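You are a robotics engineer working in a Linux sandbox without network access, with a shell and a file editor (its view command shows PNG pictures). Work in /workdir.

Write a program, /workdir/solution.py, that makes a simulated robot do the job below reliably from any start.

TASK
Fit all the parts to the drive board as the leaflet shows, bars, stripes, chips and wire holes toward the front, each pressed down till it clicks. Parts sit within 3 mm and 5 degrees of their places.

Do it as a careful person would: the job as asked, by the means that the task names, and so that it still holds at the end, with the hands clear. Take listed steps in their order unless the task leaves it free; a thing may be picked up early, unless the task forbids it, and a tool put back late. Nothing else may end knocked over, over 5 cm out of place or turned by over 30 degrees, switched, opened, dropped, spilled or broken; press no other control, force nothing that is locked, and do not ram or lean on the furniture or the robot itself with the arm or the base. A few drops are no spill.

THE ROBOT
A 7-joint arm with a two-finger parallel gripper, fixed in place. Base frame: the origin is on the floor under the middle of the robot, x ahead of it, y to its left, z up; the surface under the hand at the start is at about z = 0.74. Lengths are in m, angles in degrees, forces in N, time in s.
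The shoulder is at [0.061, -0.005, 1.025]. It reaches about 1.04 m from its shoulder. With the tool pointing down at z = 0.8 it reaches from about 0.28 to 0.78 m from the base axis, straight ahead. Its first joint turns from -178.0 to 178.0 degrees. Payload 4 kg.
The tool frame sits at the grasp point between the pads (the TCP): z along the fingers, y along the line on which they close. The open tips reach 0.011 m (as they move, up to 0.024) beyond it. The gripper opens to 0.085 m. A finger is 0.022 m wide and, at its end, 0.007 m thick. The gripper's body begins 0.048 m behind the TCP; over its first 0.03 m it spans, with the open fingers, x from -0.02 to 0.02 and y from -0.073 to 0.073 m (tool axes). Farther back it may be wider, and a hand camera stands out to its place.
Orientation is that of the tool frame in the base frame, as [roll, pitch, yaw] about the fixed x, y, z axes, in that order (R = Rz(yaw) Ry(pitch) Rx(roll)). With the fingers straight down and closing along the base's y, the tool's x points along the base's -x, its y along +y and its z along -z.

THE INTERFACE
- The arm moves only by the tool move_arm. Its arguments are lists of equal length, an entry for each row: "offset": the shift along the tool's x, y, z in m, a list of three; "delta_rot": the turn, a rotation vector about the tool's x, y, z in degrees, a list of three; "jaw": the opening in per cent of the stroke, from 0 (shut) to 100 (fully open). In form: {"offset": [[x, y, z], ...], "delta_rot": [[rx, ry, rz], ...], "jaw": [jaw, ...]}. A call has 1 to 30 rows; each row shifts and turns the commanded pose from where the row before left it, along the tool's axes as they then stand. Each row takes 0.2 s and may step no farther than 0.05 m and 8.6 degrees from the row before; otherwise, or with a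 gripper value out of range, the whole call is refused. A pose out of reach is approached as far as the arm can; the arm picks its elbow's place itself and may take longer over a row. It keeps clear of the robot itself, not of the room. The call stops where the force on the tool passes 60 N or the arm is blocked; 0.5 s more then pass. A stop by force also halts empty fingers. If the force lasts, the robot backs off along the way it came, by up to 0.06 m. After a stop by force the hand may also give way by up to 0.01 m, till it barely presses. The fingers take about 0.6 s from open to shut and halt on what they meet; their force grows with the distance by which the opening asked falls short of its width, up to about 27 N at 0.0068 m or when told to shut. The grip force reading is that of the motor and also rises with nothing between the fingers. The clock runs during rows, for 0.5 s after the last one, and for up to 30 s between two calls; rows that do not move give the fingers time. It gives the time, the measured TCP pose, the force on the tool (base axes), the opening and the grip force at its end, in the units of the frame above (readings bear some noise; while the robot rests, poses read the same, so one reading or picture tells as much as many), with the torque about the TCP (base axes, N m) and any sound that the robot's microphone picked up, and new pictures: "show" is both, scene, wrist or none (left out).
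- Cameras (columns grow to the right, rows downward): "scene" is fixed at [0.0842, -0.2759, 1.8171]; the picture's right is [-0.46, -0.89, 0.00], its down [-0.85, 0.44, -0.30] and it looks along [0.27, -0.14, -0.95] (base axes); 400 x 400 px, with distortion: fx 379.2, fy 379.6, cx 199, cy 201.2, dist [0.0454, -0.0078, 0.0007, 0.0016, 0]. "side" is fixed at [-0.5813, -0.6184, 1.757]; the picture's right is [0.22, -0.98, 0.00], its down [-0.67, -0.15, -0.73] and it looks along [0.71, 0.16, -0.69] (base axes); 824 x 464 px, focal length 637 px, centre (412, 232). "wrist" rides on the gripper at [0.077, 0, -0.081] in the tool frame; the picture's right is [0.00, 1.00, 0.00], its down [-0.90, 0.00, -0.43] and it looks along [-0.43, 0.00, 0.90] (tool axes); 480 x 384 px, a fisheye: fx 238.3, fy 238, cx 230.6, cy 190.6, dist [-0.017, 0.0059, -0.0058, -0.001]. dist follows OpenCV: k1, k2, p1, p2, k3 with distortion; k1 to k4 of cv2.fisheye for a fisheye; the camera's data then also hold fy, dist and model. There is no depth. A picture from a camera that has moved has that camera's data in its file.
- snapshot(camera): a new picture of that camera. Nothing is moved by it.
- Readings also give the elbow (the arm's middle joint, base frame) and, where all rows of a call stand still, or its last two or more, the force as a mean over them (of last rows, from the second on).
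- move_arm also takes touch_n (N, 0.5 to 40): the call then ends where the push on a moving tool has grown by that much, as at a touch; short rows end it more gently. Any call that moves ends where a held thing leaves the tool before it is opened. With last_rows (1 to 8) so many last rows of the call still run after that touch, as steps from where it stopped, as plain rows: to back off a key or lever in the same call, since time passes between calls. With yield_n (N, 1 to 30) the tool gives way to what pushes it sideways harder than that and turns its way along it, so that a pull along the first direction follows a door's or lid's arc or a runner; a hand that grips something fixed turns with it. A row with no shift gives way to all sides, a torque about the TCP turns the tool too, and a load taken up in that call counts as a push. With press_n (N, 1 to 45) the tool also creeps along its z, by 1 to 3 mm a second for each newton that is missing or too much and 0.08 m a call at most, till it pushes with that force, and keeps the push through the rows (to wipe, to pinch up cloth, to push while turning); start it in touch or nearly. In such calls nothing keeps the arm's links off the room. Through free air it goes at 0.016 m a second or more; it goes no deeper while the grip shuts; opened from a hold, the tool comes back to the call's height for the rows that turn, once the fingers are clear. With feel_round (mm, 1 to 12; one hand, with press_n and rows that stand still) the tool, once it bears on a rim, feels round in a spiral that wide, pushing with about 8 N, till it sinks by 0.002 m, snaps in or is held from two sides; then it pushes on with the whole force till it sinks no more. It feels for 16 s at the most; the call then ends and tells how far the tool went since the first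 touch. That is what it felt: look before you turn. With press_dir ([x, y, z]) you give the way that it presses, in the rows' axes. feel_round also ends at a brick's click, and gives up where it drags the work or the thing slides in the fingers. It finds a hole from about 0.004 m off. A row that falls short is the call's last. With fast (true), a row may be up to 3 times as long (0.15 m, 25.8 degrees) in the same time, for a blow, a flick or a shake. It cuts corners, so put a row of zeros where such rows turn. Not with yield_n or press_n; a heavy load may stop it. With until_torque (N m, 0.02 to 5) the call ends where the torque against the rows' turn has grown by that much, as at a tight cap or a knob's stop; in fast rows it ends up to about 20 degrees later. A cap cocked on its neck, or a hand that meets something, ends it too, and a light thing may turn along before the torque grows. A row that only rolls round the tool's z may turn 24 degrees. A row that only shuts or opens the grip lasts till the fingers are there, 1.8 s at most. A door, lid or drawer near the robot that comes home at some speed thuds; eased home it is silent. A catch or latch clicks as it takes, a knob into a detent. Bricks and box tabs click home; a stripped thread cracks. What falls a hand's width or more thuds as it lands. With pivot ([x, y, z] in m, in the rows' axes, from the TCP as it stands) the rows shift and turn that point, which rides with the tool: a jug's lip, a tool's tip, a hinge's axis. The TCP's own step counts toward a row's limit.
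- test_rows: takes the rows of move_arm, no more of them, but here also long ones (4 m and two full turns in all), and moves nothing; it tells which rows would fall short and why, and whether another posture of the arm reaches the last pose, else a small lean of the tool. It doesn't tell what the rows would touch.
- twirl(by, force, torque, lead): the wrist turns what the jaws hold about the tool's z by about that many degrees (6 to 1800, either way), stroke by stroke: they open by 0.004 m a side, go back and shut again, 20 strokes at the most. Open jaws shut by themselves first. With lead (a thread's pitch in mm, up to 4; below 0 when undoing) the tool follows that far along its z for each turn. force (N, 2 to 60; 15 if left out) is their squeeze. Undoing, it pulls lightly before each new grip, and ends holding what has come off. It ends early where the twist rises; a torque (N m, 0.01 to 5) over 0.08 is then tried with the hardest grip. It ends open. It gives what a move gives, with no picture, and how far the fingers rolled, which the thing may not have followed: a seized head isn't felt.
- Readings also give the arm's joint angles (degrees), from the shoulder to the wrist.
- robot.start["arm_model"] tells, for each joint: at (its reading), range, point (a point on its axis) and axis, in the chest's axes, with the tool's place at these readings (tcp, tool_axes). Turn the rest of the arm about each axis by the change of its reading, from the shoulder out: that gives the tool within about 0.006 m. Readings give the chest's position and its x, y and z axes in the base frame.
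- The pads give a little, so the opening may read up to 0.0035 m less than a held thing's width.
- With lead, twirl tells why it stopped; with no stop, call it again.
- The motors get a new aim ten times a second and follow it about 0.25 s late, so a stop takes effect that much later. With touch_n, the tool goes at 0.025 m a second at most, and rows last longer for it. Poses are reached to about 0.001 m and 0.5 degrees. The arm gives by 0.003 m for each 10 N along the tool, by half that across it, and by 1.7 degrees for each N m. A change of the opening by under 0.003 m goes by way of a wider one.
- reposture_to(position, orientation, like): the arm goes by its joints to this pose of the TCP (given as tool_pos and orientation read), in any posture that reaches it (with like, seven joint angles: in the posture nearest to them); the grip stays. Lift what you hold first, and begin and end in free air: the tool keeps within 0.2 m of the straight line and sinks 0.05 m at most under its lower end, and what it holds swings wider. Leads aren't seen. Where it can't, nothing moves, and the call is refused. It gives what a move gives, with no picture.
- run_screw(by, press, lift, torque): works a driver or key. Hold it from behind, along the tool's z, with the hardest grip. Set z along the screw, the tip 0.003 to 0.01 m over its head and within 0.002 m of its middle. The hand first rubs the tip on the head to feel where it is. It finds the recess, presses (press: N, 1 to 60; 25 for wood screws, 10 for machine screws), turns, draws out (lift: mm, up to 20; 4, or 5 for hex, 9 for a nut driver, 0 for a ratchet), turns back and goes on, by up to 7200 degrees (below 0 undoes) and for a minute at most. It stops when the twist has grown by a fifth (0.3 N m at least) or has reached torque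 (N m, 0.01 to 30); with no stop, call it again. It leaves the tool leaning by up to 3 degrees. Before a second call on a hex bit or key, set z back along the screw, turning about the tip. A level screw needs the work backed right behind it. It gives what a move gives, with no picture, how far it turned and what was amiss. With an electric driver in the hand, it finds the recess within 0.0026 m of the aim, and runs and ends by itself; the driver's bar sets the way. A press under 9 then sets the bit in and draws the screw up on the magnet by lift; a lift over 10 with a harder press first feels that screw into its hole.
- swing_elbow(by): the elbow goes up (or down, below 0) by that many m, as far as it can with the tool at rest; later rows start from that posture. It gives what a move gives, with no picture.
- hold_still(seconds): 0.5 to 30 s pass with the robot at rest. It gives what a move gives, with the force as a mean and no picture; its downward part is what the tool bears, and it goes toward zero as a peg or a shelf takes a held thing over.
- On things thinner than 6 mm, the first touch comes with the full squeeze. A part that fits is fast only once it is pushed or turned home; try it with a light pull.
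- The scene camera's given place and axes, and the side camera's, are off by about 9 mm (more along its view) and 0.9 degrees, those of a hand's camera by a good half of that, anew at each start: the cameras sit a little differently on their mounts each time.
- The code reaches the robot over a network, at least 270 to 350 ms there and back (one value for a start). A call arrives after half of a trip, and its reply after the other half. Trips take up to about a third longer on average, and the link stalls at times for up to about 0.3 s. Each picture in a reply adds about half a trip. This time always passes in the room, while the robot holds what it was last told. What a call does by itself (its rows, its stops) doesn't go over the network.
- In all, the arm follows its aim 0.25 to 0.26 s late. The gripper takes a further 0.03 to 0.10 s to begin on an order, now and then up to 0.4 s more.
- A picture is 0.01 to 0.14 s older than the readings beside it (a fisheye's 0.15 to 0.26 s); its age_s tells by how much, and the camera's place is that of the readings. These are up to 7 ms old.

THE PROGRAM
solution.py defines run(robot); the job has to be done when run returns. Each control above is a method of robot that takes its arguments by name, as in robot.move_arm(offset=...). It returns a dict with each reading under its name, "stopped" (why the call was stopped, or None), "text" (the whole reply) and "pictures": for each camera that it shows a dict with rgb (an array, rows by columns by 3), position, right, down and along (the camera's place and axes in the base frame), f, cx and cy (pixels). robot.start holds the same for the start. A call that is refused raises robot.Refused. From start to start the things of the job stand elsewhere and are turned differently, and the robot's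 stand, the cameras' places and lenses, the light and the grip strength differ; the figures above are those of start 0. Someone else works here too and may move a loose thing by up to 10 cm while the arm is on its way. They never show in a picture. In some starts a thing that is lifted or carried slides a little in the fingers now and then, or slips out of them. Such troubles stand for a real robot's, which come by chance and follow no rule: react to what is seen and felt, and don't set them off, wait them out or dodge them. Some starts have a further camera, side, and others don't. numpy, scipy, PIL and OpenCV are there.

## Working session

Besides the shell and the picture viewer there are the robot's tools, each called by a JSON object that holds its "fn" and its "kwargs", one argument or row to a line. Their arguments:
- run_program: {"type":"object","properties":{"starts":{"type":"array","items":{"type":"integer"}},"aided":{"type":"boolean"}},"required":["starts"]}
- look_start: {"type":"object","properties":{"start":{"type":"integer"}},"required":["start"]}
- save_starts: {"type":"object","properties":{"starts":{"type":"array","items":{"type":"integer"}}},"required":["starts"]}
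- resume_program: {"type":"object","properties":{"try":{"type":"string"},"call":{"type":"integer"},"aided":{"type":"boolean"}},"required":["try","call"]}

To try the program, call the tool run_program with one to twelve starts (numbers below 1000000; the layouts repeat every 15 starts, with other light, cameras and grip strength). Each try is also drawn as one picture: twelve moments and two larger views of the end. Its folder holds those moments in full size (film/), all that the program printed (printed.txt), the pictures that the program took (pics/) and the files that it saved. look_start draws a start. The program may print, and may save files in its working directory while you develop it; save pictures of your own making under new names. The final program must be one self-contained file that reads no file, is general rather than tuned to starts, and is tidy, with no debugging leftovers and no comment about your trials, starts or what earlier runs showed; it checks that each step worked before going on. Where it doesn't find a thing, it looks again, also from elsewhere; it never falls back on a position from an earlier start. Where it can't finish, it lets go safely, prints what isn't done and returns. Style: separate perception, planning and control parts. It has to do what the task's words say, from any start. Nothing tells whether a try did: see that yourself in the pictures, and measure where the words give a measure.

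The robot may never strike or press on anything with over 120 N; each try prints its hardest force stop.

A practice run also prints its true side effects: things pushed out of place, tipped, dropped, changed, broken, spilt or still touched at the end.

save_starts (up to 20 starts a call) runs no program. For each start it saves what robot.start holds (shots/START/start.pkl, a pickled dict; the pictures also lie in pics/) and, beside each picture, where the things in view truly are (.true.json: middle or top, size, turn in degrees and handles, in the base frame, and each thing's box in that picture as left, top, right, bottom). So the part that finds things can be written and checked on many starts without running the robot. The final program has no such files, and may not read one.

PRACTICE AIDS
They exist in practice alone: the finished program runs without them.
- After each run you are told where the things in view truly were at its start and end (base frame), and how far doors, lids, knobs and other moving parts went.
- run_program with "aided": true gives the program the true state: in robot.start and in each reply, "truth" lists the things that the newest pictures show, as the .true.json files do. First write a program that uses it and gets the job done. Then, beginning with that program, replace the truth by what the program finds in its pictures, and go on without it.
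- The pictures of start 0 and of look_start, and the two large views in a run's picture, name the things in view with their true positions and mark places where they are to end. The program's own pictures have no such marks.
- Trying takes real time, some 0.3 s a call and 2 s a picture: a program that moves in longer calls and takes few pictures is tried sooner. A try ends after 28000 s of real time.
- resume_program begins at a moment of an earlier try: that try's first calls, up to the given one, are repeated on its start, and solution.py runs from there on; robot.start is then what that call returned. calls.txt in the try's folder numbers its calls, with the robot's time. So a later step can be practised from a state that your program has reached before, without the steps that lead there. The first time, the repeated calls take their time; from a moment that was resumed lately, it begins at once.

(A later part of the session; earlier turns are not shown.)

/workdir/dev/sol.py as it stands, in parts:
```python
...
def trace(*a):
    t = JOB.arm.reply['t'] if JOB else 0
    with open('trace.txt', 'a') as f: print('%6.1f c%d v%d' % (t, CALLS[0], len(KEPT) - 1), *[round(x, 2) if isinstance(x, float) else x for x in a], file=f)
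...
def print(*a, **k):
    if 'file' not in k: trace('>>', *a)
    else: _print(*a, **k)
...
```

{"fn": "run_program", "kwargs": {
  "starts": [0,1,2,3,4,5,6,7,8,9,10,11]
}}

```text
start 0: the program ran to its end; ended at 8112 s after 4662 calls; force stops 0; side effects: none; picture: runs/014_start0/film.png
truly, at the start (base frame, m): film capacitor middle [0.183, -0.572, 0.766], turned -72.0 degrees; film capacitor middle [0.365, -0.319, 0.747], turned -63.0 degrees; red fuse middle [0.03, -0.562, 0.744], turned -8.0 degrees; blue fuse middle [0.465, -0.193, 0.744], turned 56.0 degrees; orange fuse middle [0.285, -0.762, 0.744], turned 136.0 degrees; three-way connector middle [0.372, -0.748, 0.752], turned -157.0 degrees; two-way connector middle [0.077, -0.417, 0.752], turned -108.0 degrees; four-way connector middle [0.351, -0.381, 0.76], turned -135.0 degrees; cube relay middle [0.713, -0.093, 0.756], turned 113.0 degrees; cube relay middle [0.268, -0.54, 0.751], turned -34.0 degrees; cube relay middle [0.786, -0.26, 0.756], turned 73.0 degrees; red card middle [0.283, -0.623, 0.774], turned -135.0 degrees; purple card middle [0.638, -0.243, 0.774], turned -135.0 degrees; ring inductor middle [0.321, -0.373, 0.759], turned 50.0 degrees; power module middle [0.718, -0.159, 0.753], turned -44.0 degrees; round capacitor middle [0.552, -0.104, 0.764], turned 15.0 degrees
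truly, at the end (base frame, m): film capacitor middle [0.408, -0.297, 0.755], turned 67.0 degrees; film capacitor middle [0.41, -0.45, 0.784], turned 45.0 degrees; red fuse middle [0.372, -0.411, 0.784], turned -135.0 degrees; blue fuse middle [0.342, -0.442, 0.784], turned -135.0 degrees; orange fuse middle [0.313, -0.471, 0.784], turned 45.0 degrees; three-way connector middle [0.463, -0.321, 0.78], turned -135.0 degrees; two-way connector middle [0.435, -0.348, 0.78], turned -135.0 degrees; four-way connector middle [0.406, -0.378, 0.78], turned -135.0 degrees; cube relay middle [0.497, -0.357, 0.783], turned -135.0 degrees; cube relay middle [-0.027, -0.513, 0.751], turned -101.0 degrees; cube relay middle [0.469, -0.387, 0.784], turned -135.0 degrees; red card middle [0.103, -0.483, 0.743], turned -93.0 degrees; purple card middle [0.333, -0.5, 0.791], turned -135.0 degrees; ring inductor middle [0.317, -0.335, 0.749], turned 33.0 degrees; power module middle [0.389, -0.548, 0.78], turned -135.0 degrees; round capacitor middle [0.456, -0.477, 0.791], turned -134.0 degrees
fitted 14

start 1: the program did not end by itself; ended at 96 s after 61 calls; force stops 0; side effects: none; picture: runs/014_start1/film.png
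truly, at the start (base frame, m): film capacitor middle [0.181, -0.505, 0.747], turned -85.0 degrees; film capacitor middle [0.486, -0.162, 0.747], turned -25.0 degrees; red fuse middle [0.354, -0.237, 0.744], turned 164.0 degrees; blue fuse middle [0.633, 0.021, 0.744], turned 97.0 degrees; orange fuse middle [0.222, -0.406, 0.744], turned 19.0 degrees; three-way connector middle [0.288, -0.262, 0.752], turned -136.0 degrees; two-way connector middle [0.379, -0.753, 0.752], turned 162.0 degrees; four-way connector middle [0.604, -0.289, 0.756], turned 56.0 degrees; cube relay middle [0.563, -0.253, 0.756], turned 8.0 degrees; cube relay middle [0.542, -0.481, 0.756], turned 53.0 degrees; cube relay middle [0.648, -0.369, 0.756], turned -179.0 degrees; red card middle [0.316, -0.599, 0.774], turned -134.0 degrees; purple card middle [0.674, -0.207, 0.774], turned -135.0 degrees; ring inductor middle [0.85, -0.218, 0.759], turned -45.0 degrees; power module middle [0.471, -0.199, 0.753], turned 138.0 degrees; round capacitor middle [0.724, -0.317, 0.764], turned 122.0 degrees
truly, at the end (base frame, m): film capacitor middle [0.181, -0.505, 0.747], turned -85.0 degrees; film capacitor middle [0.486, -0.162, 0.747], turned -25.0 degrees; red fuse middle [0.354, -0.237, 0.744], turned 164.0 degrees; blue fuse middle [0.633, 0.021, 0.744], turned 97.0 degrees; orange fuse middle [0.222, -0.406, 0.744], turned 19.0 degrees; three-way connector middle [0.288, -0.262, 0.752], turned -136.0 degrees; two-way connector middle [0.379, -0.753, 0.752], turned 162.0 degrees; four-way connector middle [0.604, -0.289, 0.756], turned 56.0 degrees; cube relay middle [0.563, -0.253, 0.756], turned 8.0 degrees; cube relay middle [0.542, -0.481, 0.756], turned 53.0 degrees; cube relay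 middle [0.648, -0.369, 0.756], turned -179.0 degrees; red card middle [0.316, -0.599, 0.774], turned -134.0 degrees; purple card middle [0.674, -0.207, 0.774], turned -135.0 degrees; ring inductor middle [0.85, -0.218, 0.759], turned -45.0 degrees; power module middle [0.471, -0.199, 0.753], turned 138.0 degrees; round capacitor middle [0.724, -0.317, 0.764], turned 122.0 degrees

start 2: the program did not end by itself; ended at 98 s after 61 calls; force stops 0; side effects: none; picture: runs/014_start2/film.png
truly, at the start (base frame, m): film capacitor middle [0.357, -0.548, 0.75], turned 145.0 degrees; film capacitor middle [0.467, -0.201, 0.747], turned -101.0 degrees; red fuse middle [0.32, -0.726, 0.744], turned 117.0 degrees; blue fuse middle [0.521, -0.159, 0.744], turned 172.0 degrees; orange fuse middle [0.09, -0.545, 0.744], turned 61.0 degrees; three-way connector middle [0.338, -0.267, 0.752], turned 125.0 degrees; two-way connector middle [0.279, -0.411, 0.752], turned -140.0 degrees; four-way connector middle [0.377, -0.24, 0.752], turned -69.0 degrees; cube relay middle [0.423, -0.26, 0.756], turned 142.0 degrees; cube relay middle [0.318, -0.781, 0.756], turned 45.0 degrees; cube relay middle [0.783, -0.322, 0.751], turned 49.0 degrees; red card middle [0.319, -0.588, 0.774], turned -135.0 degrees; purple card middle [0.681, -0.224, 0.774], turned -133.0 degrees; ring inductor middle [0.728, -0.079, 0.759], turned 146.0 degrees; power module middle [0.592, -0.086, 0.753], turned -96.0 degrees; round capacitor middle [0.537, -0.216, 0.764], turned -43.0 degrees
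truly, at the end (base frame, m): film capacitor middle [0.357, -0.548, 0.75], turned 145.0 degrees; film capacitor middle [0.467, -0.201, 0.747], turned -101.0 degrees; red fuse middle [0.32, -0.726, 0.744], turned 117.0 degrees; blue fuse middle [0.521, -0.159, 0.744], turned 172.0 degrees; orange fuse middle [0.09, -0.545, 0.744], turned 61.0 degrees; three-way connector middle [0.338, -0.267, 0.752], turned 125.0 degrees; two-way connector middle [0.279, -0.411, 0.752], turned -140.0 degrees; four-way connector middle [0.377, -0.24, 0.752], turned -69.0 degrees; cube relay middle [0.423, -0.26, 0.756], turned 142.0 degrees; cube relay middle [0.318, -0.781, 0.756], turned 45.0 degrees; cube relay middle [0.783, -0.322, 0.751], turned 49.0 degrees; red card middle [0.319, -0.588, 0.774], turned -135.0 degrees; purple card middle [0.681, -0.224, 0.774], turned -133.0 degrees; ring inductor middle [0.728, -0.079, 0.759], turned 146.0 degrees; power module middle [0.592, -0.086, 0.753], turned -96.0 degrees; round capacitor middle [0.537, -0.216, 0.764], turned -43.0 degrees

start 3: the program did not end by itself; ended at 97 s after 61 calls; force stops 0; side effects: none; picture: runs/014_start3/film.png
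truly, at the start (base frame, m): film capacitor middle [0.415, -0.255, 0.747], turned 34.0 degrees; film capacitor middle [0.588, -0.107, 0.747], turned -125.0 degrees; red fuse middle [0.153, -0.513, 0.744], turned 61.0 degrees; blue fuse middle [0.564, -0.003, 0.744], turned -170.0 degrees; orange fuse middle [0.425, -0.495, 0.744], turned -156.0 degrees; three-way connector middle [0.266, -0.697, 0.752], turned 40.0 degrees; two-way connector middle [0.363, -0.282, 0.752], turned -106.0 degrees; four-way connector middle [0.863, -0.303, 0.752], turned 171.0 degrees; cube relay middle [0.51, -0.183, 0.756], turned 36.0 degrees; cube relay middle [0.221, -0.429, 0.756], turned 23.0 degrees; cube relay middle [0.869, -0.087, 0.756], turned 147.0 degrees; red card middle [0.394, -0.542, 0.774], turned -138.0 degrees; purple card middle [0.75, -0.146, 0.774], turned -138.0 degrees; ring inductor middle [0.783, 0.003, 0.759], turned 82.0 degrees; power module middle [0.792, -0.192, 0.763], turned -138.0 degrees; round capacitor middle [0.667, -0.212, 0.764], turned -61.0 degrees
truly, at the end (base frame, m): film capacitor middle [0.415, -0.255, 0.747], turned 34.0 degrees; film capacitor middle [0.588, -0.107, 0.747], turned -125.0 degrees; red fuse middle [0.153, -0.513, 0.744], turned 61.0 degrees; blue fuse middle [0.564, -0.003, 0.744], turned -170.0 degrees; orange fuse middle [0.425, -0.495, 0.744], turned -156.0 degrees; three-way connector middle [0.266, -0.697, 0.752], turned 40.0 degrees; two-way connector middle [0.363, -0.282, 0.752], turned -106.0 degrees; four-way connector middle [0.863, -0.303, 0.752], turned 171.0 degrees; cube relay middle [0.51, -0.183, 0.756], turned 36.0 degrees; cube relay middle [0.221, -0.429, 0.756], turned 23.0 degrees; cube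 relay middle [0.869, -0.087, 0.756], turned 147.0 degrees; red card middle [0.394, -0.542, 0.774], turned -138.0 degrees; purple card middle [0.75, -0.146, 0.774], turned -138.0 degrees; ring inductor middle [0.783, 0.003, 0.759], turned 82.0 degrees; power module middle [0.792, -0.192, 0.763], turned -138.0 degrees; round capacitor middle [0.667, -0.212, 0.764], turned -61.0 degrees

start 4: the program did not end by itself; ended at 93 s after 61 calls; force stops 0; side effects: none; picture: runs/014_start4/film.png
truly, at the start (base frame, m): film capacitor middle [0.087, -0.621, 0.747], turned -135.0 degrees; film capacitor middle [0.583, -0.452, 0.747], turned -99.0 degrees; red fuse middle [0.444, -0.607, 0.744], turned 119.0 degrees; blue fuse middle [0.823, -0.383, 0.744], turned -179.0 degrees; orange fuse middle [0.141, -0.48, 0.744], turned -111.0 degrees; three-way connector middle [0.336, -0.362, 0.752], turned -135.0 degrees; two-way connector middle [0.535, -0.507, 0.752], turned 58.0 degrees; four-way connector middle [0.31, -0.327, 0.752], turned -42.0 degrees; cube relay middle [0.523, -0.117, 0.756], turned -9.0 degrees; cube relay middle [0.367, -0.731, 0.751], turned 87.0 degrees; cube relay middle [0.738, -0.166, 0.756], turned -142.0 degrees; red card middle [0.283, -0.623, 0.774], turned -135.0 degrees; purple card middle [0.638, -0.243, 0.774], turned -135.0 degrees; ring inductor middle [0.506, -0.181, 0.759], turned -40.0 degrees; power module middle [0.519, -0.277, 0.753], turned -135.0 degrees; round capacitor middle [0.706, -0.351, 0.764], turned 90.0 degrees
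truly, at the end (base frame, m): film capacitor middle [0.087, -0.621, 0.747], turned -135.0 degrees; film capacitor middle [0.583, -0.452, 0.747], turned -99.0 degrees; red fuse middle [0.444, -0.607, 0.744], turned 119.0 degrees; blue fuse middle [0.823, -0.383, 0.744], turned -179.0 degrees; orange fuse middle [0.141, -0.48, 0.744], turned -111.0 degrees; three-way connector middle [0.336, -0.362, 0.752], turned -135.0 degrees; two-way connector middle [0.535, -0.507, 0.752], turned 58.0 degrees; four-way connector middle [0.31, -0.327, 0.752], turned -42.0 degrees; cube relay middle [0.523, -0.117, 0.756], turned -9.0 degrees; cube relay middle [0.367, -0.731, 0.751], turned 87.0 degrees; cube relay middle [0.738, -0.166, 0.756], turned -142.0 degrees; red card middle [0.283, -0.623, 0.774], turned -135.0 degrees; purple card middle [0.638, -0.243, 0.774], turned -135.0 degrees; ring inductor middle [0.506, -0.181, 0.759], turned -40.0 degrees; power module middle [0.519, -0.277, 0.753], turned -135.0 degrees; round capacitor middle [0.706, -0.351, 0.764], turned 90.0 degrees

start 5: the program did not end by itself; ended at 95 s after 61 calls; force stops 0; side effects: none; picture: runs/014_start5/film.png
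truly, at the start (base frame, m): film capacitor middle [0.336, -0.533, 0.751], turned 88.0 degrees; film capacitor middle [0.5, -0.199, 0.755], turned 31.0 degrees; red fuse middle [0.427, -0.578, 0.747], turned 51.0 degrees; blue fuse middle [0.409, -0.249, 0.744], turned 170.0 degrees; orange fuse middle [0.376, -0.774, 0.744], turned 36.0 degrees; three-way connector middle [0.135, -0.502, 0.752], turned -119.0 degrees; two-way connector middle [0.26, -0.403, 0.752], turned -146.0 degrees; four-way connector middle [0.366, -0.285, 0.752], turned -156.0 degrees; cube relay middle [0.502, -0.153, 0.756], turned -119.0 degrees; cube relay middle [0.504, -0.542, 0.751], turned -152.0 degrees; cube relay middle [0.588, -0.282, 0.751], turned -31.0 degrees; red card middle [0.319, -0.588, 0.774], turned -135.0 degrees; purple card middle [0.674, -0.207, 0.774], turned -135.0 degrees; ring inductor middle [0.462, -0.189, 0.759], turned -150.0 degrees; power module middle [0.576, -0.091, 0.753], turned -151.0 degrees; round capacitor middle [0.71, -0.081, 0.764], turned 137.0 degrees
truly, at the end (base frame, m): film capacitor middle [0.336, -0.533, 0.751], turned 88.0 degrees; film capacitor middle [0.5, -0.199, 0.755], turned 31.0 degrees; red fuse middle [0.427, -0.578, 0.747], turned 51.0 degrees; blue fuse middle [0.409, -0.249, 0.744], turned 170.0 degrees; orange fuse middle [0.376, -0.774, 0.744], turned 36.0 degrees; three-way connector middle [0.135, -0.502, 0.752], turned -119.0 degrees; two-way connector middle [0.26, -0.403, 0.752], turned -146.0 degrees; four-way connector middle [0.366, -0.285, 0.752], turned -156.0 degrees; cube relay middle [0.502, -0.153, 0.756], turned -119.0 degrees; cube relay middle [0.504, -0.542, 0.751], turned -152.0 degrees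; cube relay middle [0.588, -0.282, 0.751], turned -31.0 degrees; red card middle [0.319, -0.588, 0.774], turned -135.0 degrees; purple card middle [0.674, -0.207, 0.774], turned -135.0 degrees; ring inductor middle [0.462, -0.189, 0.759], turned -150.0 degrees; power module middle [0.576, -0.091, 0.753], turned -151.0 degrees; round capacitor middle [0.71, -0.081, 0.764], turned 137.0 degrees

start 6: the program did not end by itself; ended at 92 s after 61 calls; force stops 0; side effects: none; picture: runs/014_start6/film.png
truly, at the start (base frame, m): film capacitor middle [0.42, -0.495, 0.756], turned 107.0 degrees; film capacitor middle [0.683, 0.006, 0.747], turned 99.0 degrees; red fuse middle [0.435, -0.75, 0.744], turned -171.0 degrees; blue fuse middle [0.927, -0.264, 0.744], turned 121.0 degrees; orange fuse middle [0.467, -0.253, 0.751], turned 146.0 degrees; three-way connector middle [0.229, -0.385, 0.752], turned 1.0 degrees; two-way connector middle [0.394, -0.45, 0.752], turned 45.0 degrees; four-way connector middle [0.42, -0.237, 0.752], turned -163.0 degrees; cube relay middle [0.545, -0.11, 0.756], turned -44.0 degrees; cube relay middle [0.399, -0.69, 0.756], turned -145.0 degrees; cube relay middle [0.643, -0.036, 0.756], turned 158.0 degrees; red card middle [0.379, -0.526, 0.774], turned -135.0 degrees; purple card middle [0.739, -0.128, 0.774], turned -135.0 degrees; ring inductor middle [0.624, -0.444, 0.749], turned -88.0 degrees; power module middle [0.844, -0.051, 0.753], turned -4.0 degrees; round capacitor middle [0.723, -0.284, 0.764], turned -60.0 degrees
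truly, at the end (base frame, m): film capacitor middle [0.42, -0.495, 0.756], turned 107.0 degrees; film capacitor middle [0.683, 0.006, 0.747], turned 99.0 degrees; red fuse middle [0.435, -0.75, 0.744], turned -171.0 degrees; blue fuse middle [0.927, -0.264, 0.744], turned 121.0 degrees; orange fuse middle [0.467, -0.253, 0.751], turned 146.0 degrees; three-way connector middle [0.229, -0.385, 0.752], turned 1.0 degrees; two-way connector middle [0.394, -0.45, 0.752], turned 45.0 degrees; four-way connector middle [0.42, -0.237, 0.752], turned -163.0 degrees; cube relay middle [0.545, -0.11, 0.756], turned -44.0 degrees; cube relay middle [0.399, -0.69, 0.756], turned -145.0 degrees; cube relay middle [0.643, -0.036, 0.756], turned 158.0 degrees; red card middle [0.379, -0.526, 0.774], turned -135.0 degrees; purple card middle [0.739, -0.128, 0.774], turned -135.0 degrees; ring inductor middle [0.624, -0.444, 0.749], turned -88.0 degrees; power module middle [0.844, -0.051, 0.753], turned -4.0 degrees; round capacitor middle [0.723, -0.284, 0.764], turned -60.0 degrees

start 7: the program did not end by itself; ended at 93 s after 61 calls; force stops 0; side effects: none; picture: runs/014_start7/film.png
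truly, at the start (base frame, m): film capacitor middle [0.556, -0.28, 0.747], turned 75.0 degrees; film capacitor middle [0.692, 0.269, 0.747], turned -110.0 degrees; red fuse middle [0.659, 0.027, 0.747], turned 90.0 degrees; blue fuse middle [0.361, 0.53, 0.744], turned 139.0 degrees; orange fuse middle [0.325, -0.141, 0.744], turned -133.0 degrees; three-way connector middle [0.395, 0.071, 0.752], turned -40.0 degrees; two-way connector middle [0.44, 0.181, 0.752], turned 89.0 degrees; four-way connector middle [0.592, 0.587, 0.752], turned 62.0 degrees; cube relay middle [0.444, 0.325, 0.751], turned 138.0 degrees; cube relay middle [0.443, -0.123, 0.756], turned -134.0 degrees; cube relay middle [0.735, 0.389, 0.756], turned 85.0 degrees; red card middle [0.599, -0.084, 0.774], turned -88.0 degrees; purple card middle [0.573, 0.43, 0.774], turned -90.0 degrees; ring inductor middle [0.523, 0.58, 0.759], turned -58.0 degrees; power module middle [0.444, 0.39, 0.753], turned -12.0 degrees; round capacitor middle [0.652, 0.551, 0.764], turned 51.0 degrees
truly, at the end (base frame, m): film capacitor middle [0.556, -0.28, 0.747], turned 75.0 degrees; film capacitor middle [0.692, 0.269, 0.747], turned -110.0 degrees; red fuse middle [0.659, 0.027, 0.747], turned 90.0 degrees; blue fuse middle [0.361, 0.53, 0.744], turned 139.0 degrees; orange fuse middle [0.325, -0.141, 0.744], turned -133.0 degrees; three-way connector middle [0.395, 0.071, 0.752], turned -40.0 degrees; two-way connector middle [0.44, 0.181, 0.752], turned 89.0 degrees; four-way connector middle [0.592, 0.587, 0.752], turned 62.0 degrees; cube relay middle [0.444, 0.325, 0.751], turned 138.0 degrees; cube relay middle [0.443, -0.123, 0.756], turned -134.0 degrees; cube relay middle [0.735, 0.389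, 0.756], turned 85.0 degrees; red card middle [0.599, -0.084, 0.774], turned -88.0 degrees; purple card middle [0.573, 0.43, 0.774], turned -90.0 degrees; ring inductor middle [0.523, 0.58, 0.759], turned -58.0 degrees; power module middle [0.444, 0.39, 0.753], turned -12.0 degrees; round capacitor middle [0.652, 0.551, 0.764], turned 51.0 degrees

start 8: the program ran to its end; ended at 3117 s after 1631 calls; force stops 0; side effects: none; picture: runs/014_start8/film.png
truly, at the start (base frame, m): film capacitor middle [0.107, -0.659, 0.747], turned -70.0 degrees; film capacitor middle [0.75, -0.296, 0.747], turned -134.0 degrees; red fuse middle [0.266, -0.349, 0.744], turned -40.0 degrees; blue fuse middle [0.915, -0.245, 0.744], turned 170.0 degrees; orange fuse middle [0.419, -0.637, 0.744], turned -19.0 degrees; three-way connector middle [0.102, -0.431, 0.752], turned 97.0 degrees; two-way connector middle [0.55, -0.518, 0.752], turned -145.0 degrees; four-way connector middle [0.609, -0.458, 0.752], turned 114.0 degrees; cube relay middle [0.568, -0.132, 0.756], turned -116.0 degrees; cube relay middle [0.09, -0.607, 0.756], turned -17.0 degrees; cube relay middle [0.394, -0.268, 0.756], turned 93.0 degrees; red card middle [0.313, -0.555, 0.774], turned -134.0 degrees; purple card middle [0.674, -0.207, 0.774], turned -135.0 degrees; ring inductor middle [0.622, -0.036, 0.759], turned -133.0 degrees; power module middle [0.687, -0.064, 0.753], turned 29.0 degrees; round capacitor middle [0.496, -0.17, 0.764], turned 108.0 degrees
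truly, at the end (base frame, m): film capacitor middle [0.446, -0.414, 0.784], turned 45.0 degrees; film capacitor middle [0.414, -0.446, 0.783], turned 45.0 degrees; red fuse middle [0.407, -0.376, 0.784], turned -135.0 degrees; blue fuse middle [0.377, -0.406, 0.784], turned -135.0 degrees; orange fuse middle [0.348, -0.436, 0.784], turned -135.0 degrees; three-way connector middle [0.498, -0.286, 0.78], turned -135.0 degrees; two-way connector middle [0.471, -0.313, 0.78], turned -135.0 degrees; four-way connector middle [0.441, -0.342, 0.78], turned -135.0 degrees; cube relay middle [0.504, -0.351, 0.783], turned -135.0 degrees; cube relay middle [0.532, -0.322, 0.783], turned -135.0 degrees; cube relay middle [0.475, -0.379, 0.783], turned -135.0 degrees; red card middle [0.39, -0.486, 0.791], turned -135.0 degrees; purple card middle [0.368, -0.465, 0.791], turned -135.0 degrees; ring inductor middle [0.526, -0.408, 0.786], turned 45.0 degrees; power module middle [0.425, -0.513, 0.78], turned -135.0 degrees; round capacitor middle [0.461, -0.472, 0.791], turned -135.0 degrees
fitted 19

start 9: the program ran to its end; ended at 2253 s after 1139 calls; force stops 0; side effects: none; picture: runs/014_start9/film.png
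truly, at the start (base frame, m): film capacitor middle [0.466, -0.088, 0.747], turned 37.0 degrees; film capacitor middle [0.474, 0.386, 0.747], turned 10.0 degrees; red fuse middle [0.436, -0.327, 0.744], turned 108.0 degrees; blue fuse middle [0.751, 0.33, 0.744], turned 145.0 degrees; orange fuse middle [0.605, -0.396, 0.744], turned 64.0 degrees; three-way connector middle [0.514, -0.014, 0.76], turned -4.0 degrees; two-way connector middle [0.497, -0.097, 0.749], turned 16.0 degrees; four-way connector middle [0.476, 0.305, 0.752], turned -78.0 degrees; cube relay middle [0.698, 0.477, 0.756], turned 83.0 degrees; cube relay middle [0.614, -0.144, 0.751], turned -173.0 degrees; cube relay middle [0.47, 0.184, 0.756], turned 169.0 degrees; red card middle [0.648, -0.19, 0.774], turned -89.0 degrees; purple card middle [0.623, 0.33, 0.774], turned -90.0 degrees; ring inductor middle [0.53, 0.226, 0.759], turned -25.0 degrees; power module middle [0.771, 0.392, 0.753], turned 63.0 degrees; round capacitor middle [0.589, 0.216, 0.758], turned -28.0 degrees
truly, at the end (base frame, m): film capacitor middle [0.608, -0.022, 0.784], turned -90.0 degrees; film capacitor middle [0.608, 0.023, 0.784], turned 90.0 degrees; red fuse middle [0.582, 0.041, 0.77], turned -155.0 degrees; blue fuse middle [0.554, -0.02, 0.784], turned -90.0 degrees; orange fuse middle [0.554, -0.062, 0.784], turned -90.0 degrees; three-way connector middle [0.554, 0.15, 0.78], turned -90.0 degrees; two-way connector middle [0.554, 0.112, 0.78], turned -90.0 degrees; four-way connector middle [0.554, 0.07, 0.78], turned -90.0 degrees; cube relay middle [0.604, 0.109, 0.783], turned -90.0 degrees; cube relay middle [0.603, 0.068, 0.783], turned -90.0 degrees; cube relay middle [0.604, 0.148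, 0.783], turned -90.0 degrees; red card middle [0.62, -0.068, 0.791], turned -90.0 degrees; purple card middle [0.588, -0.067, 0.792], turned -90.0 degrees; ring inductor middle [0.66, 0.084, 0.786], turned 90.0 degrees; power module middle [0.663, -0.062, 0.78], turned -90.0 degrees; round capacitor middle [0.659, 0.034, 0.791], turned -91.0 degrees
fitted 19

start 10: the program did not end by itself; ended at 106 s after 64 calls; force stops 0; side effects: none; picture: runs/014_start10/film.png
truly, at the start (base frame, m): film capacitor middle [0.284, -0.423, 0.75], turned 45.0 degrees; film capacitor middle [0.652, -0.047, 0.747], turned 142.0 degrees; red fuse middle [0.372, -0.569, 0.744], turned 154.0 degrees; blue fuse middle [0.681, 0.025, 0.744], turned -35.0 degrees; orange fuse middle [0.26, -0.319, 0.744], turned 99.0 degrees; three-way connector middle [0.436, -0.61, 0.752], turned -106.0 degrees; two-way connector middle [0.205, -0.472, 0.752], turned 51.0 degrees; four-way connector middle [0.575, -0.099, 0.752], turned -99.0 degrees; cube relay middle [0.58, -0.438, 0.756], turned -157.0 degrees; cube relay middle [0.18, -0.691, 0.756], turned 120.0 degrees; cube relay middle [0.48, -0.158, 0.756], turned -32.0 degrees; red card middle [0.319, -0.588, 0.774], turned -135.0 degrees; purple card middle [0.654, -0.215, 0.774], turned -138.0 degrees; ring inductor middle [0.527, -0.236, 0.768], turned -129.0 degrees; power module middle [0.422, -0.251, 0.753], turned 45.0 degrees; round capacitor middle [0.809, -0.18, 0.764], turned -34.0 degrees
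truly, at the end (base frame, m): film capacitor middle [0.284, -0.423, 0.75], turned 45.0 degrees; film capacitor middle [0.652, -0.047, 0.747], turned 142.0 degrees; red fuse middle [0.372, -0.569, 0.744], turned 154.0 degrees; blue fuse middle [0.681, 0.025, 0.744], turned -35.0 degrees; orange fuse middle [0.26, -0.319, 0.744], turned 99.0 degrees; three-way connector middle [0.436, -0.61, 0.752], turned -106.0 degrees; two-way connector middle [0.205, -0.472, 0.752], turned 51.0 degrees; four-way connector middle [0.575, -0.099, 0.752], turned -99.0 degrees; cube relay middle [0.58, -0.438, 0.756], turned -157.0 degrees; cube relay middle [0.18, -0.691, 0.756], turned 120.0 degrees; cube relay middle [0.48, -0.158, 0.756], turned -32.0 degrees; red card middle [0.319, -0.588, 0.774], turned -135.0 degrees; purple card middle [0.654, -0.215, 0.774], turned -138.0 degrees; ring inductor middle [0.527, -0.236, 0.768], turned -129.0 degrees; power module middle [0.422, -0.251, 0.753], turned 45.0 degrees; round capacitor middle [0.809, -0.18, 0.764], turned -34.0 degrees

start 11: the program ran to its end; ended at 2651 s after 1323 calls; force stops 0; side effects: none; picture: runs/014_start11/film.png
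truly, at the start (base frame, m): film capacitor middle [0.143, -0.722, 0.747], turned -142.0 degrees; film capacitor middle [0.808, -0.277, 0.747], turned 94.0 degrees; red fuse middle [0.284, -0.534, 0.749], turned 48.0 degrees; blue fuse middle [0.753, -0.195, 0.744], turned 148.0 degrees; orange fuse middle [0.379, -0.616, 0.752], turned -155.0 degrees; three-way connector middle [0.423, -0.79, 0.752], turned 25.0 degrees; two-way connector middle [0.042, -0.58, 0.752], turned 54.0 degrees; four-way connector middle [0.378, -0.319, 0.752], turned -129.0 degrees; cube relay middle [0.709, -0.121, 0.756], turned -27.0 degrees; cube relay middle [0.342, -0.727, 0.756], turned -23.0 degrees; cube relay middle [0.311, -0.328, 0.756], turned -49.0 degrees; red card middle [0.283, -0.623, 0.774], turned -135.0 degrees; purple card middle [0.653, -0.251, 0.774], turned -133.0 degrees; ring inductor middle [0.527, -0.507, 0.759], turned 132.0 degrees; power module middle [0.609, -0.091, 0.753], turned -128.0 degrees; round capacitor middle [0.466, -0.214, 0.764], turned 152.0 degrees
truly, at the end (base frame, m): film capacitor middle [0.379, -0.481, 0.783], turned 45.0 degrees; film capacitor middle [0.411, -0.449, 0.784], turned 45.0 degrees; red fuse middle [0.372, -0.411, 0.784], turned -135.0 degrees; blue fuse middle [0.342, -0.441, 0.784], turned -135.0 degrees; orange fuse middle [0.313, -0.471, 0.784], turned 45.0 degrees; three-way connector middle [0.462, -0.321, 0.78], turned -135.0 degrees; two-way connector middle [0.436, -0.348, 0.78], turned -135.0 degrees; four-way connector middle [0.406, -0.378, 0.78], turned -135.0 degrees; cube relay middle [0.496, -0.358, 0.783], turned -135.0 degrees; cube relay middle [0.439, -0.415, 0.783], turned -135.0 degrees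; cube relay middle [0.468, -0.386, 0.783], turned -135.0 degrees; red card middle [0.355, -0.522, 0.791], turned -135.0 degrees; purple card middle [0.333, -0.5, 0.791], turned -135.0 degrees; ring inductor middle [0.491, -0.442, 0.787], turned 45.0 degrees; power module middle [0.389, -0.548, 0.78], turned -135.0 degrees; round capacitor middle [0.425, -0.508, 0.791], turned -134.0 degrees
fitted 18
```

```bash
cd /workdir; ls runs/014_start1; tail -5 runs/014_start1/printed.txt | cut -c1-300; tail -3 runs/014_start1/calls.txt | cut -c1-200; tail -3 runs/014_start1/trace.txt | cut -c1-200; for s in 2 3 4 5 6 7 10; do tail -2 runs/014_start$s/printed.txt | cut -c1-200; done
```

```text
calls.txt
film
film.png
pics
printed.txt
replies.txt
solution.py
trace.txt
views
59 93.9 s move_arm
60 95.0 s move_arm
61 96.0 s move_arm
  38.2 c21 v4 board [ 458.2 -402.7  740. ] -134.89 [-1.6  4.9  3.5] [ 0.8 -0.1  0.1] 0.89
```

```bash
cd /workdir; free -m; cat /sys/fs/cgroup/memory.max /sys/fs/cgroup/memory.peak /sys/fs/cgroup/memory.events /sys/fs/cgroup/cpu.max 2>&1; nproc; df -h /workdir | tail -1; du -sh runs; for s in 0 1 2 3 8 9 10 11; do echo $s $(stat -c '%y' runs/014_start$s/solution.py | cut -c12-19) $(stat -c '%y' runs/014_start$s/views/000.pkl | cut -c12-19) $(stat -c '%y' runs/014_start$s/replies.txt | cut -c12-19) $(stat -c '%y' runs/014_start$s/film.png | cut -c12-19) $(stat -c '%y' runs/014_start$s/state00.pkl 2>/dev/null| cut -c12-19); done; wc -c runs/014_start1/printed.txt; grep ===== runs/014_start9/trace.txt | tail -2;  grep ===== runs/014_start0/trace.txt | tail -2
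```

```text
               total        used        free      shared  buff/cache   available
Mem:            3984         349        3417          13         447        3635
Swap:              0           0           0
cat: /sys/fs/cgroup/memory.max: No such file or directory
cat: /sys/fs/cgroup/memory.peak: No such file or directory
cat: /sys/fs/cgroup/memory.events: No such file or directory
cat: /sys/fs/cgroup/cpu.max: No such file or directory
2
/dev/vda        252G  3.6G   78G   5% /
2.1G	runs
0 17:14:23 17:14:42 21:07:47 00:00:00 17:22:08
1 17:13:07 17:13:23 17:16:24 00:00:00
2 17:11:52 17:12:10 17:15:28 00:00:00
3 17:11:50 17:12:02 17:15:21 00:00:00
8 17:14:17 17:14:34 19:11:34 00:00:00 17:22:08
9 17:14:30 17:14:45 18:35:35 00:00:00 17:22:15
10 17:13:03 17:13:42 17:16:33 00:00:00
11 17:12:50 17:13:12 18:51:15 00:00:00 17:21:37
0 runs/014_start1/printed.txt
2165.9 c1088 v159 ===== 18 transformer cpu 270
2222.2 c1119 v163 ===== end
8017.5 c4610 v1048 ===== 18 transformer cpu 1221
8083.0 c4642 v1052 ===== end
```

```bash
cd /workdir; dmesg 2>/dev/null | grep -i -E "out of memory|killed process" | tail -9 | cut -c1-220; cat > dev/sumrun.py <<'EOF'
import sys,re,glob
for d in sys.argv[1:]:
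  for f in sorted(glob.glob(f'/workdir/runs/{d}*/trace.txt')):
    L=open(f).read().splitlines(); print('##',f.split('/')[-2],L[-1][:30])
    cur=None; out=[]
    for l in L:
        m=re.match(r'\s*([\d.]+) c(\d+) v(-?\d+) (.*)',l)
        if not m: continue
        t,c,v,r=float(m[1]),m[2],m[3],m[4]
        if r.startswith('====='):
            if cur: cur['dt']=t-cur['t']; out.append(cur)
            cur=dict(name=re.sub(r' cpu.*','',r[6:]),t=t,ev=[],moves=0)
        elif cur is None: continue
        elif r.startswith('plan'): cur['moves']+=1
        elif r.startswith('>>'): cur['ev'].append('v%s '%v+re.sub(r'Setback: |the ','',r[3:])[:60])
        elif r.startswith(('CRASH','NOT DONE','unsure','home','pressed more','swing refused')): cur['ev'].append('v%s '%v+r[:50])
    print('  ',' '.join('%d:%.0f'%(o['moves'],o['dt']) for o in out))
    for o in out:
        if o['ev']: print('  ',o['name'],'|',' | '.join(o['ev'][:4]),'...%d'%len(o['ev']) if len(o['ev'])>4 else '')
EOF
python3 dev/sumrun.py 014_start0 014_start8 014_start9 014_start11 | cut -c1-330
```

```text
## 014_start0 8083.0 c4642 v1052 ===== end
   1:92 1:1356 2:157 3:270 4:197 1:73 1:63 1:99 1:64 1:1258 0:1450 4:923 1:75 0:1455 1:73 1:54 1:58 3:204 1:66
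   1 film capacitor | v28 film capacitor slipped out of fingers. | v55 film capacitor is not where it was. | v82 film capacitor is not where it was. | v109 film capacitor is not where it was. ...11
   3 blue fuse | v230 pressed more [-7.9 -1.9 -3.3] [-4.   5.4 17.7] [] | v233 unsure 26.94 -9.21 50.75 | v233 blue fuse has not stayed in its socket. | v239 a finger touched something on way to blue fuse. 
   4 orange fuse | v249 orange fuse lies otherwise than it seemed. | v255 orange fuse is not where it was. 
   7 4-way connector | v272 4-way connector is not where it was. 
   9 relay | v287 pressed more [ 1.9 -1.9  2.4] [-3.5  3.1 16. ] [] | v292 relay is not where it was. | v296 relay is not where it was. | v300 relay is not where it was. ...12
   10 relay | v484 no relay is to be found. | v507 no relay is to be found. | v530 no relay is to be found. | v553 no relay is to be found. ...11
   11 red card | v708 ring inductor is not where it was. | v712 red card is not where it was. | v725 there is no way to take red card. | v730 there is no way to take red card. ...8
   13 ring inductor | v814 no ring inductor is to be found. | v837 no ring inductor is to be found. | v860 no ring inductor is to be found. | v883 no ring inductor is to be found. ...11
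   17 round capacitor | v1040 round capacitor is not where it was. 
## 014_start8 3087.1 c1610 v271 ===== end
   1:104 2:126 2:134 3:198 3:190 1:68 1:64 1:59 1:94 1:86 1:53 1:219 2:646 1:73 1:60 1:84 2:264 4:371 1:101
   3 blue fuse | v41 blue fuse has slid too far in fingers. 
   4 orange fuse | v53 orange fuse has slid too far in fingers. 
   11 red card | v94 red card is not where it was. | v100 red card is not where it was. | v108 red card is not where it was. | v112 pressed more [ 0.7  1.7 -0.3] [-1.  -0.3 17.3] ['h 
   12 purple card | v127 pressed more [ 1.3 -0.6  2.5] [-0.4  5.5 19.4] [] | v131 purple card is not where it was. | v135 purple card is not where it was. | v142 purple card is not where it was. ...9
   16 round capacitor | v219 pressed more [4.5 0.4 1. ] [-4.2  4.5 14.7] [] | v224 round capacitor is not where it was. 
   17 round capacitor | v235 round capacitor is not where it was. | v255 round capacitor is not where it was. 
## 014_start9 2222.2 c1119 v163 ===== end
   1:95 1:74 2:125 2:133 2:111 1:56 1:87 1:66 1:56 1:61 2:156 1:71 1:80 1:55 2:126 2:317 2:139 3:267 1:56
   2 red fuse | v26 arm was stopped on its way (None). 
   12 purple card | v91 pressed more [ 1.   0.9 -0.1] [-1.9 -3.2 19.2] ['h 
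   14 power module | v99 power module has slid too far in fingers. 
   15 heat sink | v108 heat sink is not where it was. | v114 heat sink lies otherwise than it seemed. | v120 heat sink is not where it was. | v125 heat sink is not where it was. ...5
   16 round capacitor | v138 round capacitor lies otherwise than it seemed. 
   17 round capacitor | v155 round capacitor does not go into its socket. 
## 014_start11 2618.7 c1302 v198 ===== end
   2:150 3:254 2:117 2:122 3:151 2:130 1:62 1:50 1:91 1:53 1:95 1:91 1:64 1:82 1:54 1:59 4:533 2:272 1:94
   4 orange fuse | v65 orange fuse is not where it was. 
   11 red card | v109 red card is not where it was. 
   16 round capacitor | v137 pressed more [ 1.7 -1.8  1.1] [-4.4  5.1 15. ] [] | v141 round capacitor is not where it was. | v147 arm was stopped on its way (None). | v147 arm was stopped on its way (None). ...12
   17 round capacitor | v182 round capacitor lies otherwise than it seemed. 
```

```bash
cd /workdir; ls; wc -l dev/src/*
```

```text
dev
pics
runs
shots
solution.py
start0
v
    17 dev/src/00_head.py
   240 dev/src/10_geometry.py
   210 dev/src/20_catalogue.py
   155 dev/src/30_views.py
   119 dev/src/35_board.py
    96 dev/src/40_colour.py
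   125 dev/src/45_furniture.py
   365 dev/src/50_parts.py
    41 dev/src/55_scene.py
   110 dev/src/60_kinematics.py
   279 dev/src/70_grasps.py
    46 dev/src/75_routes.py
   122 dev/src/80_arm.py
   388 dev/src/85_job.py
  2313 total
```

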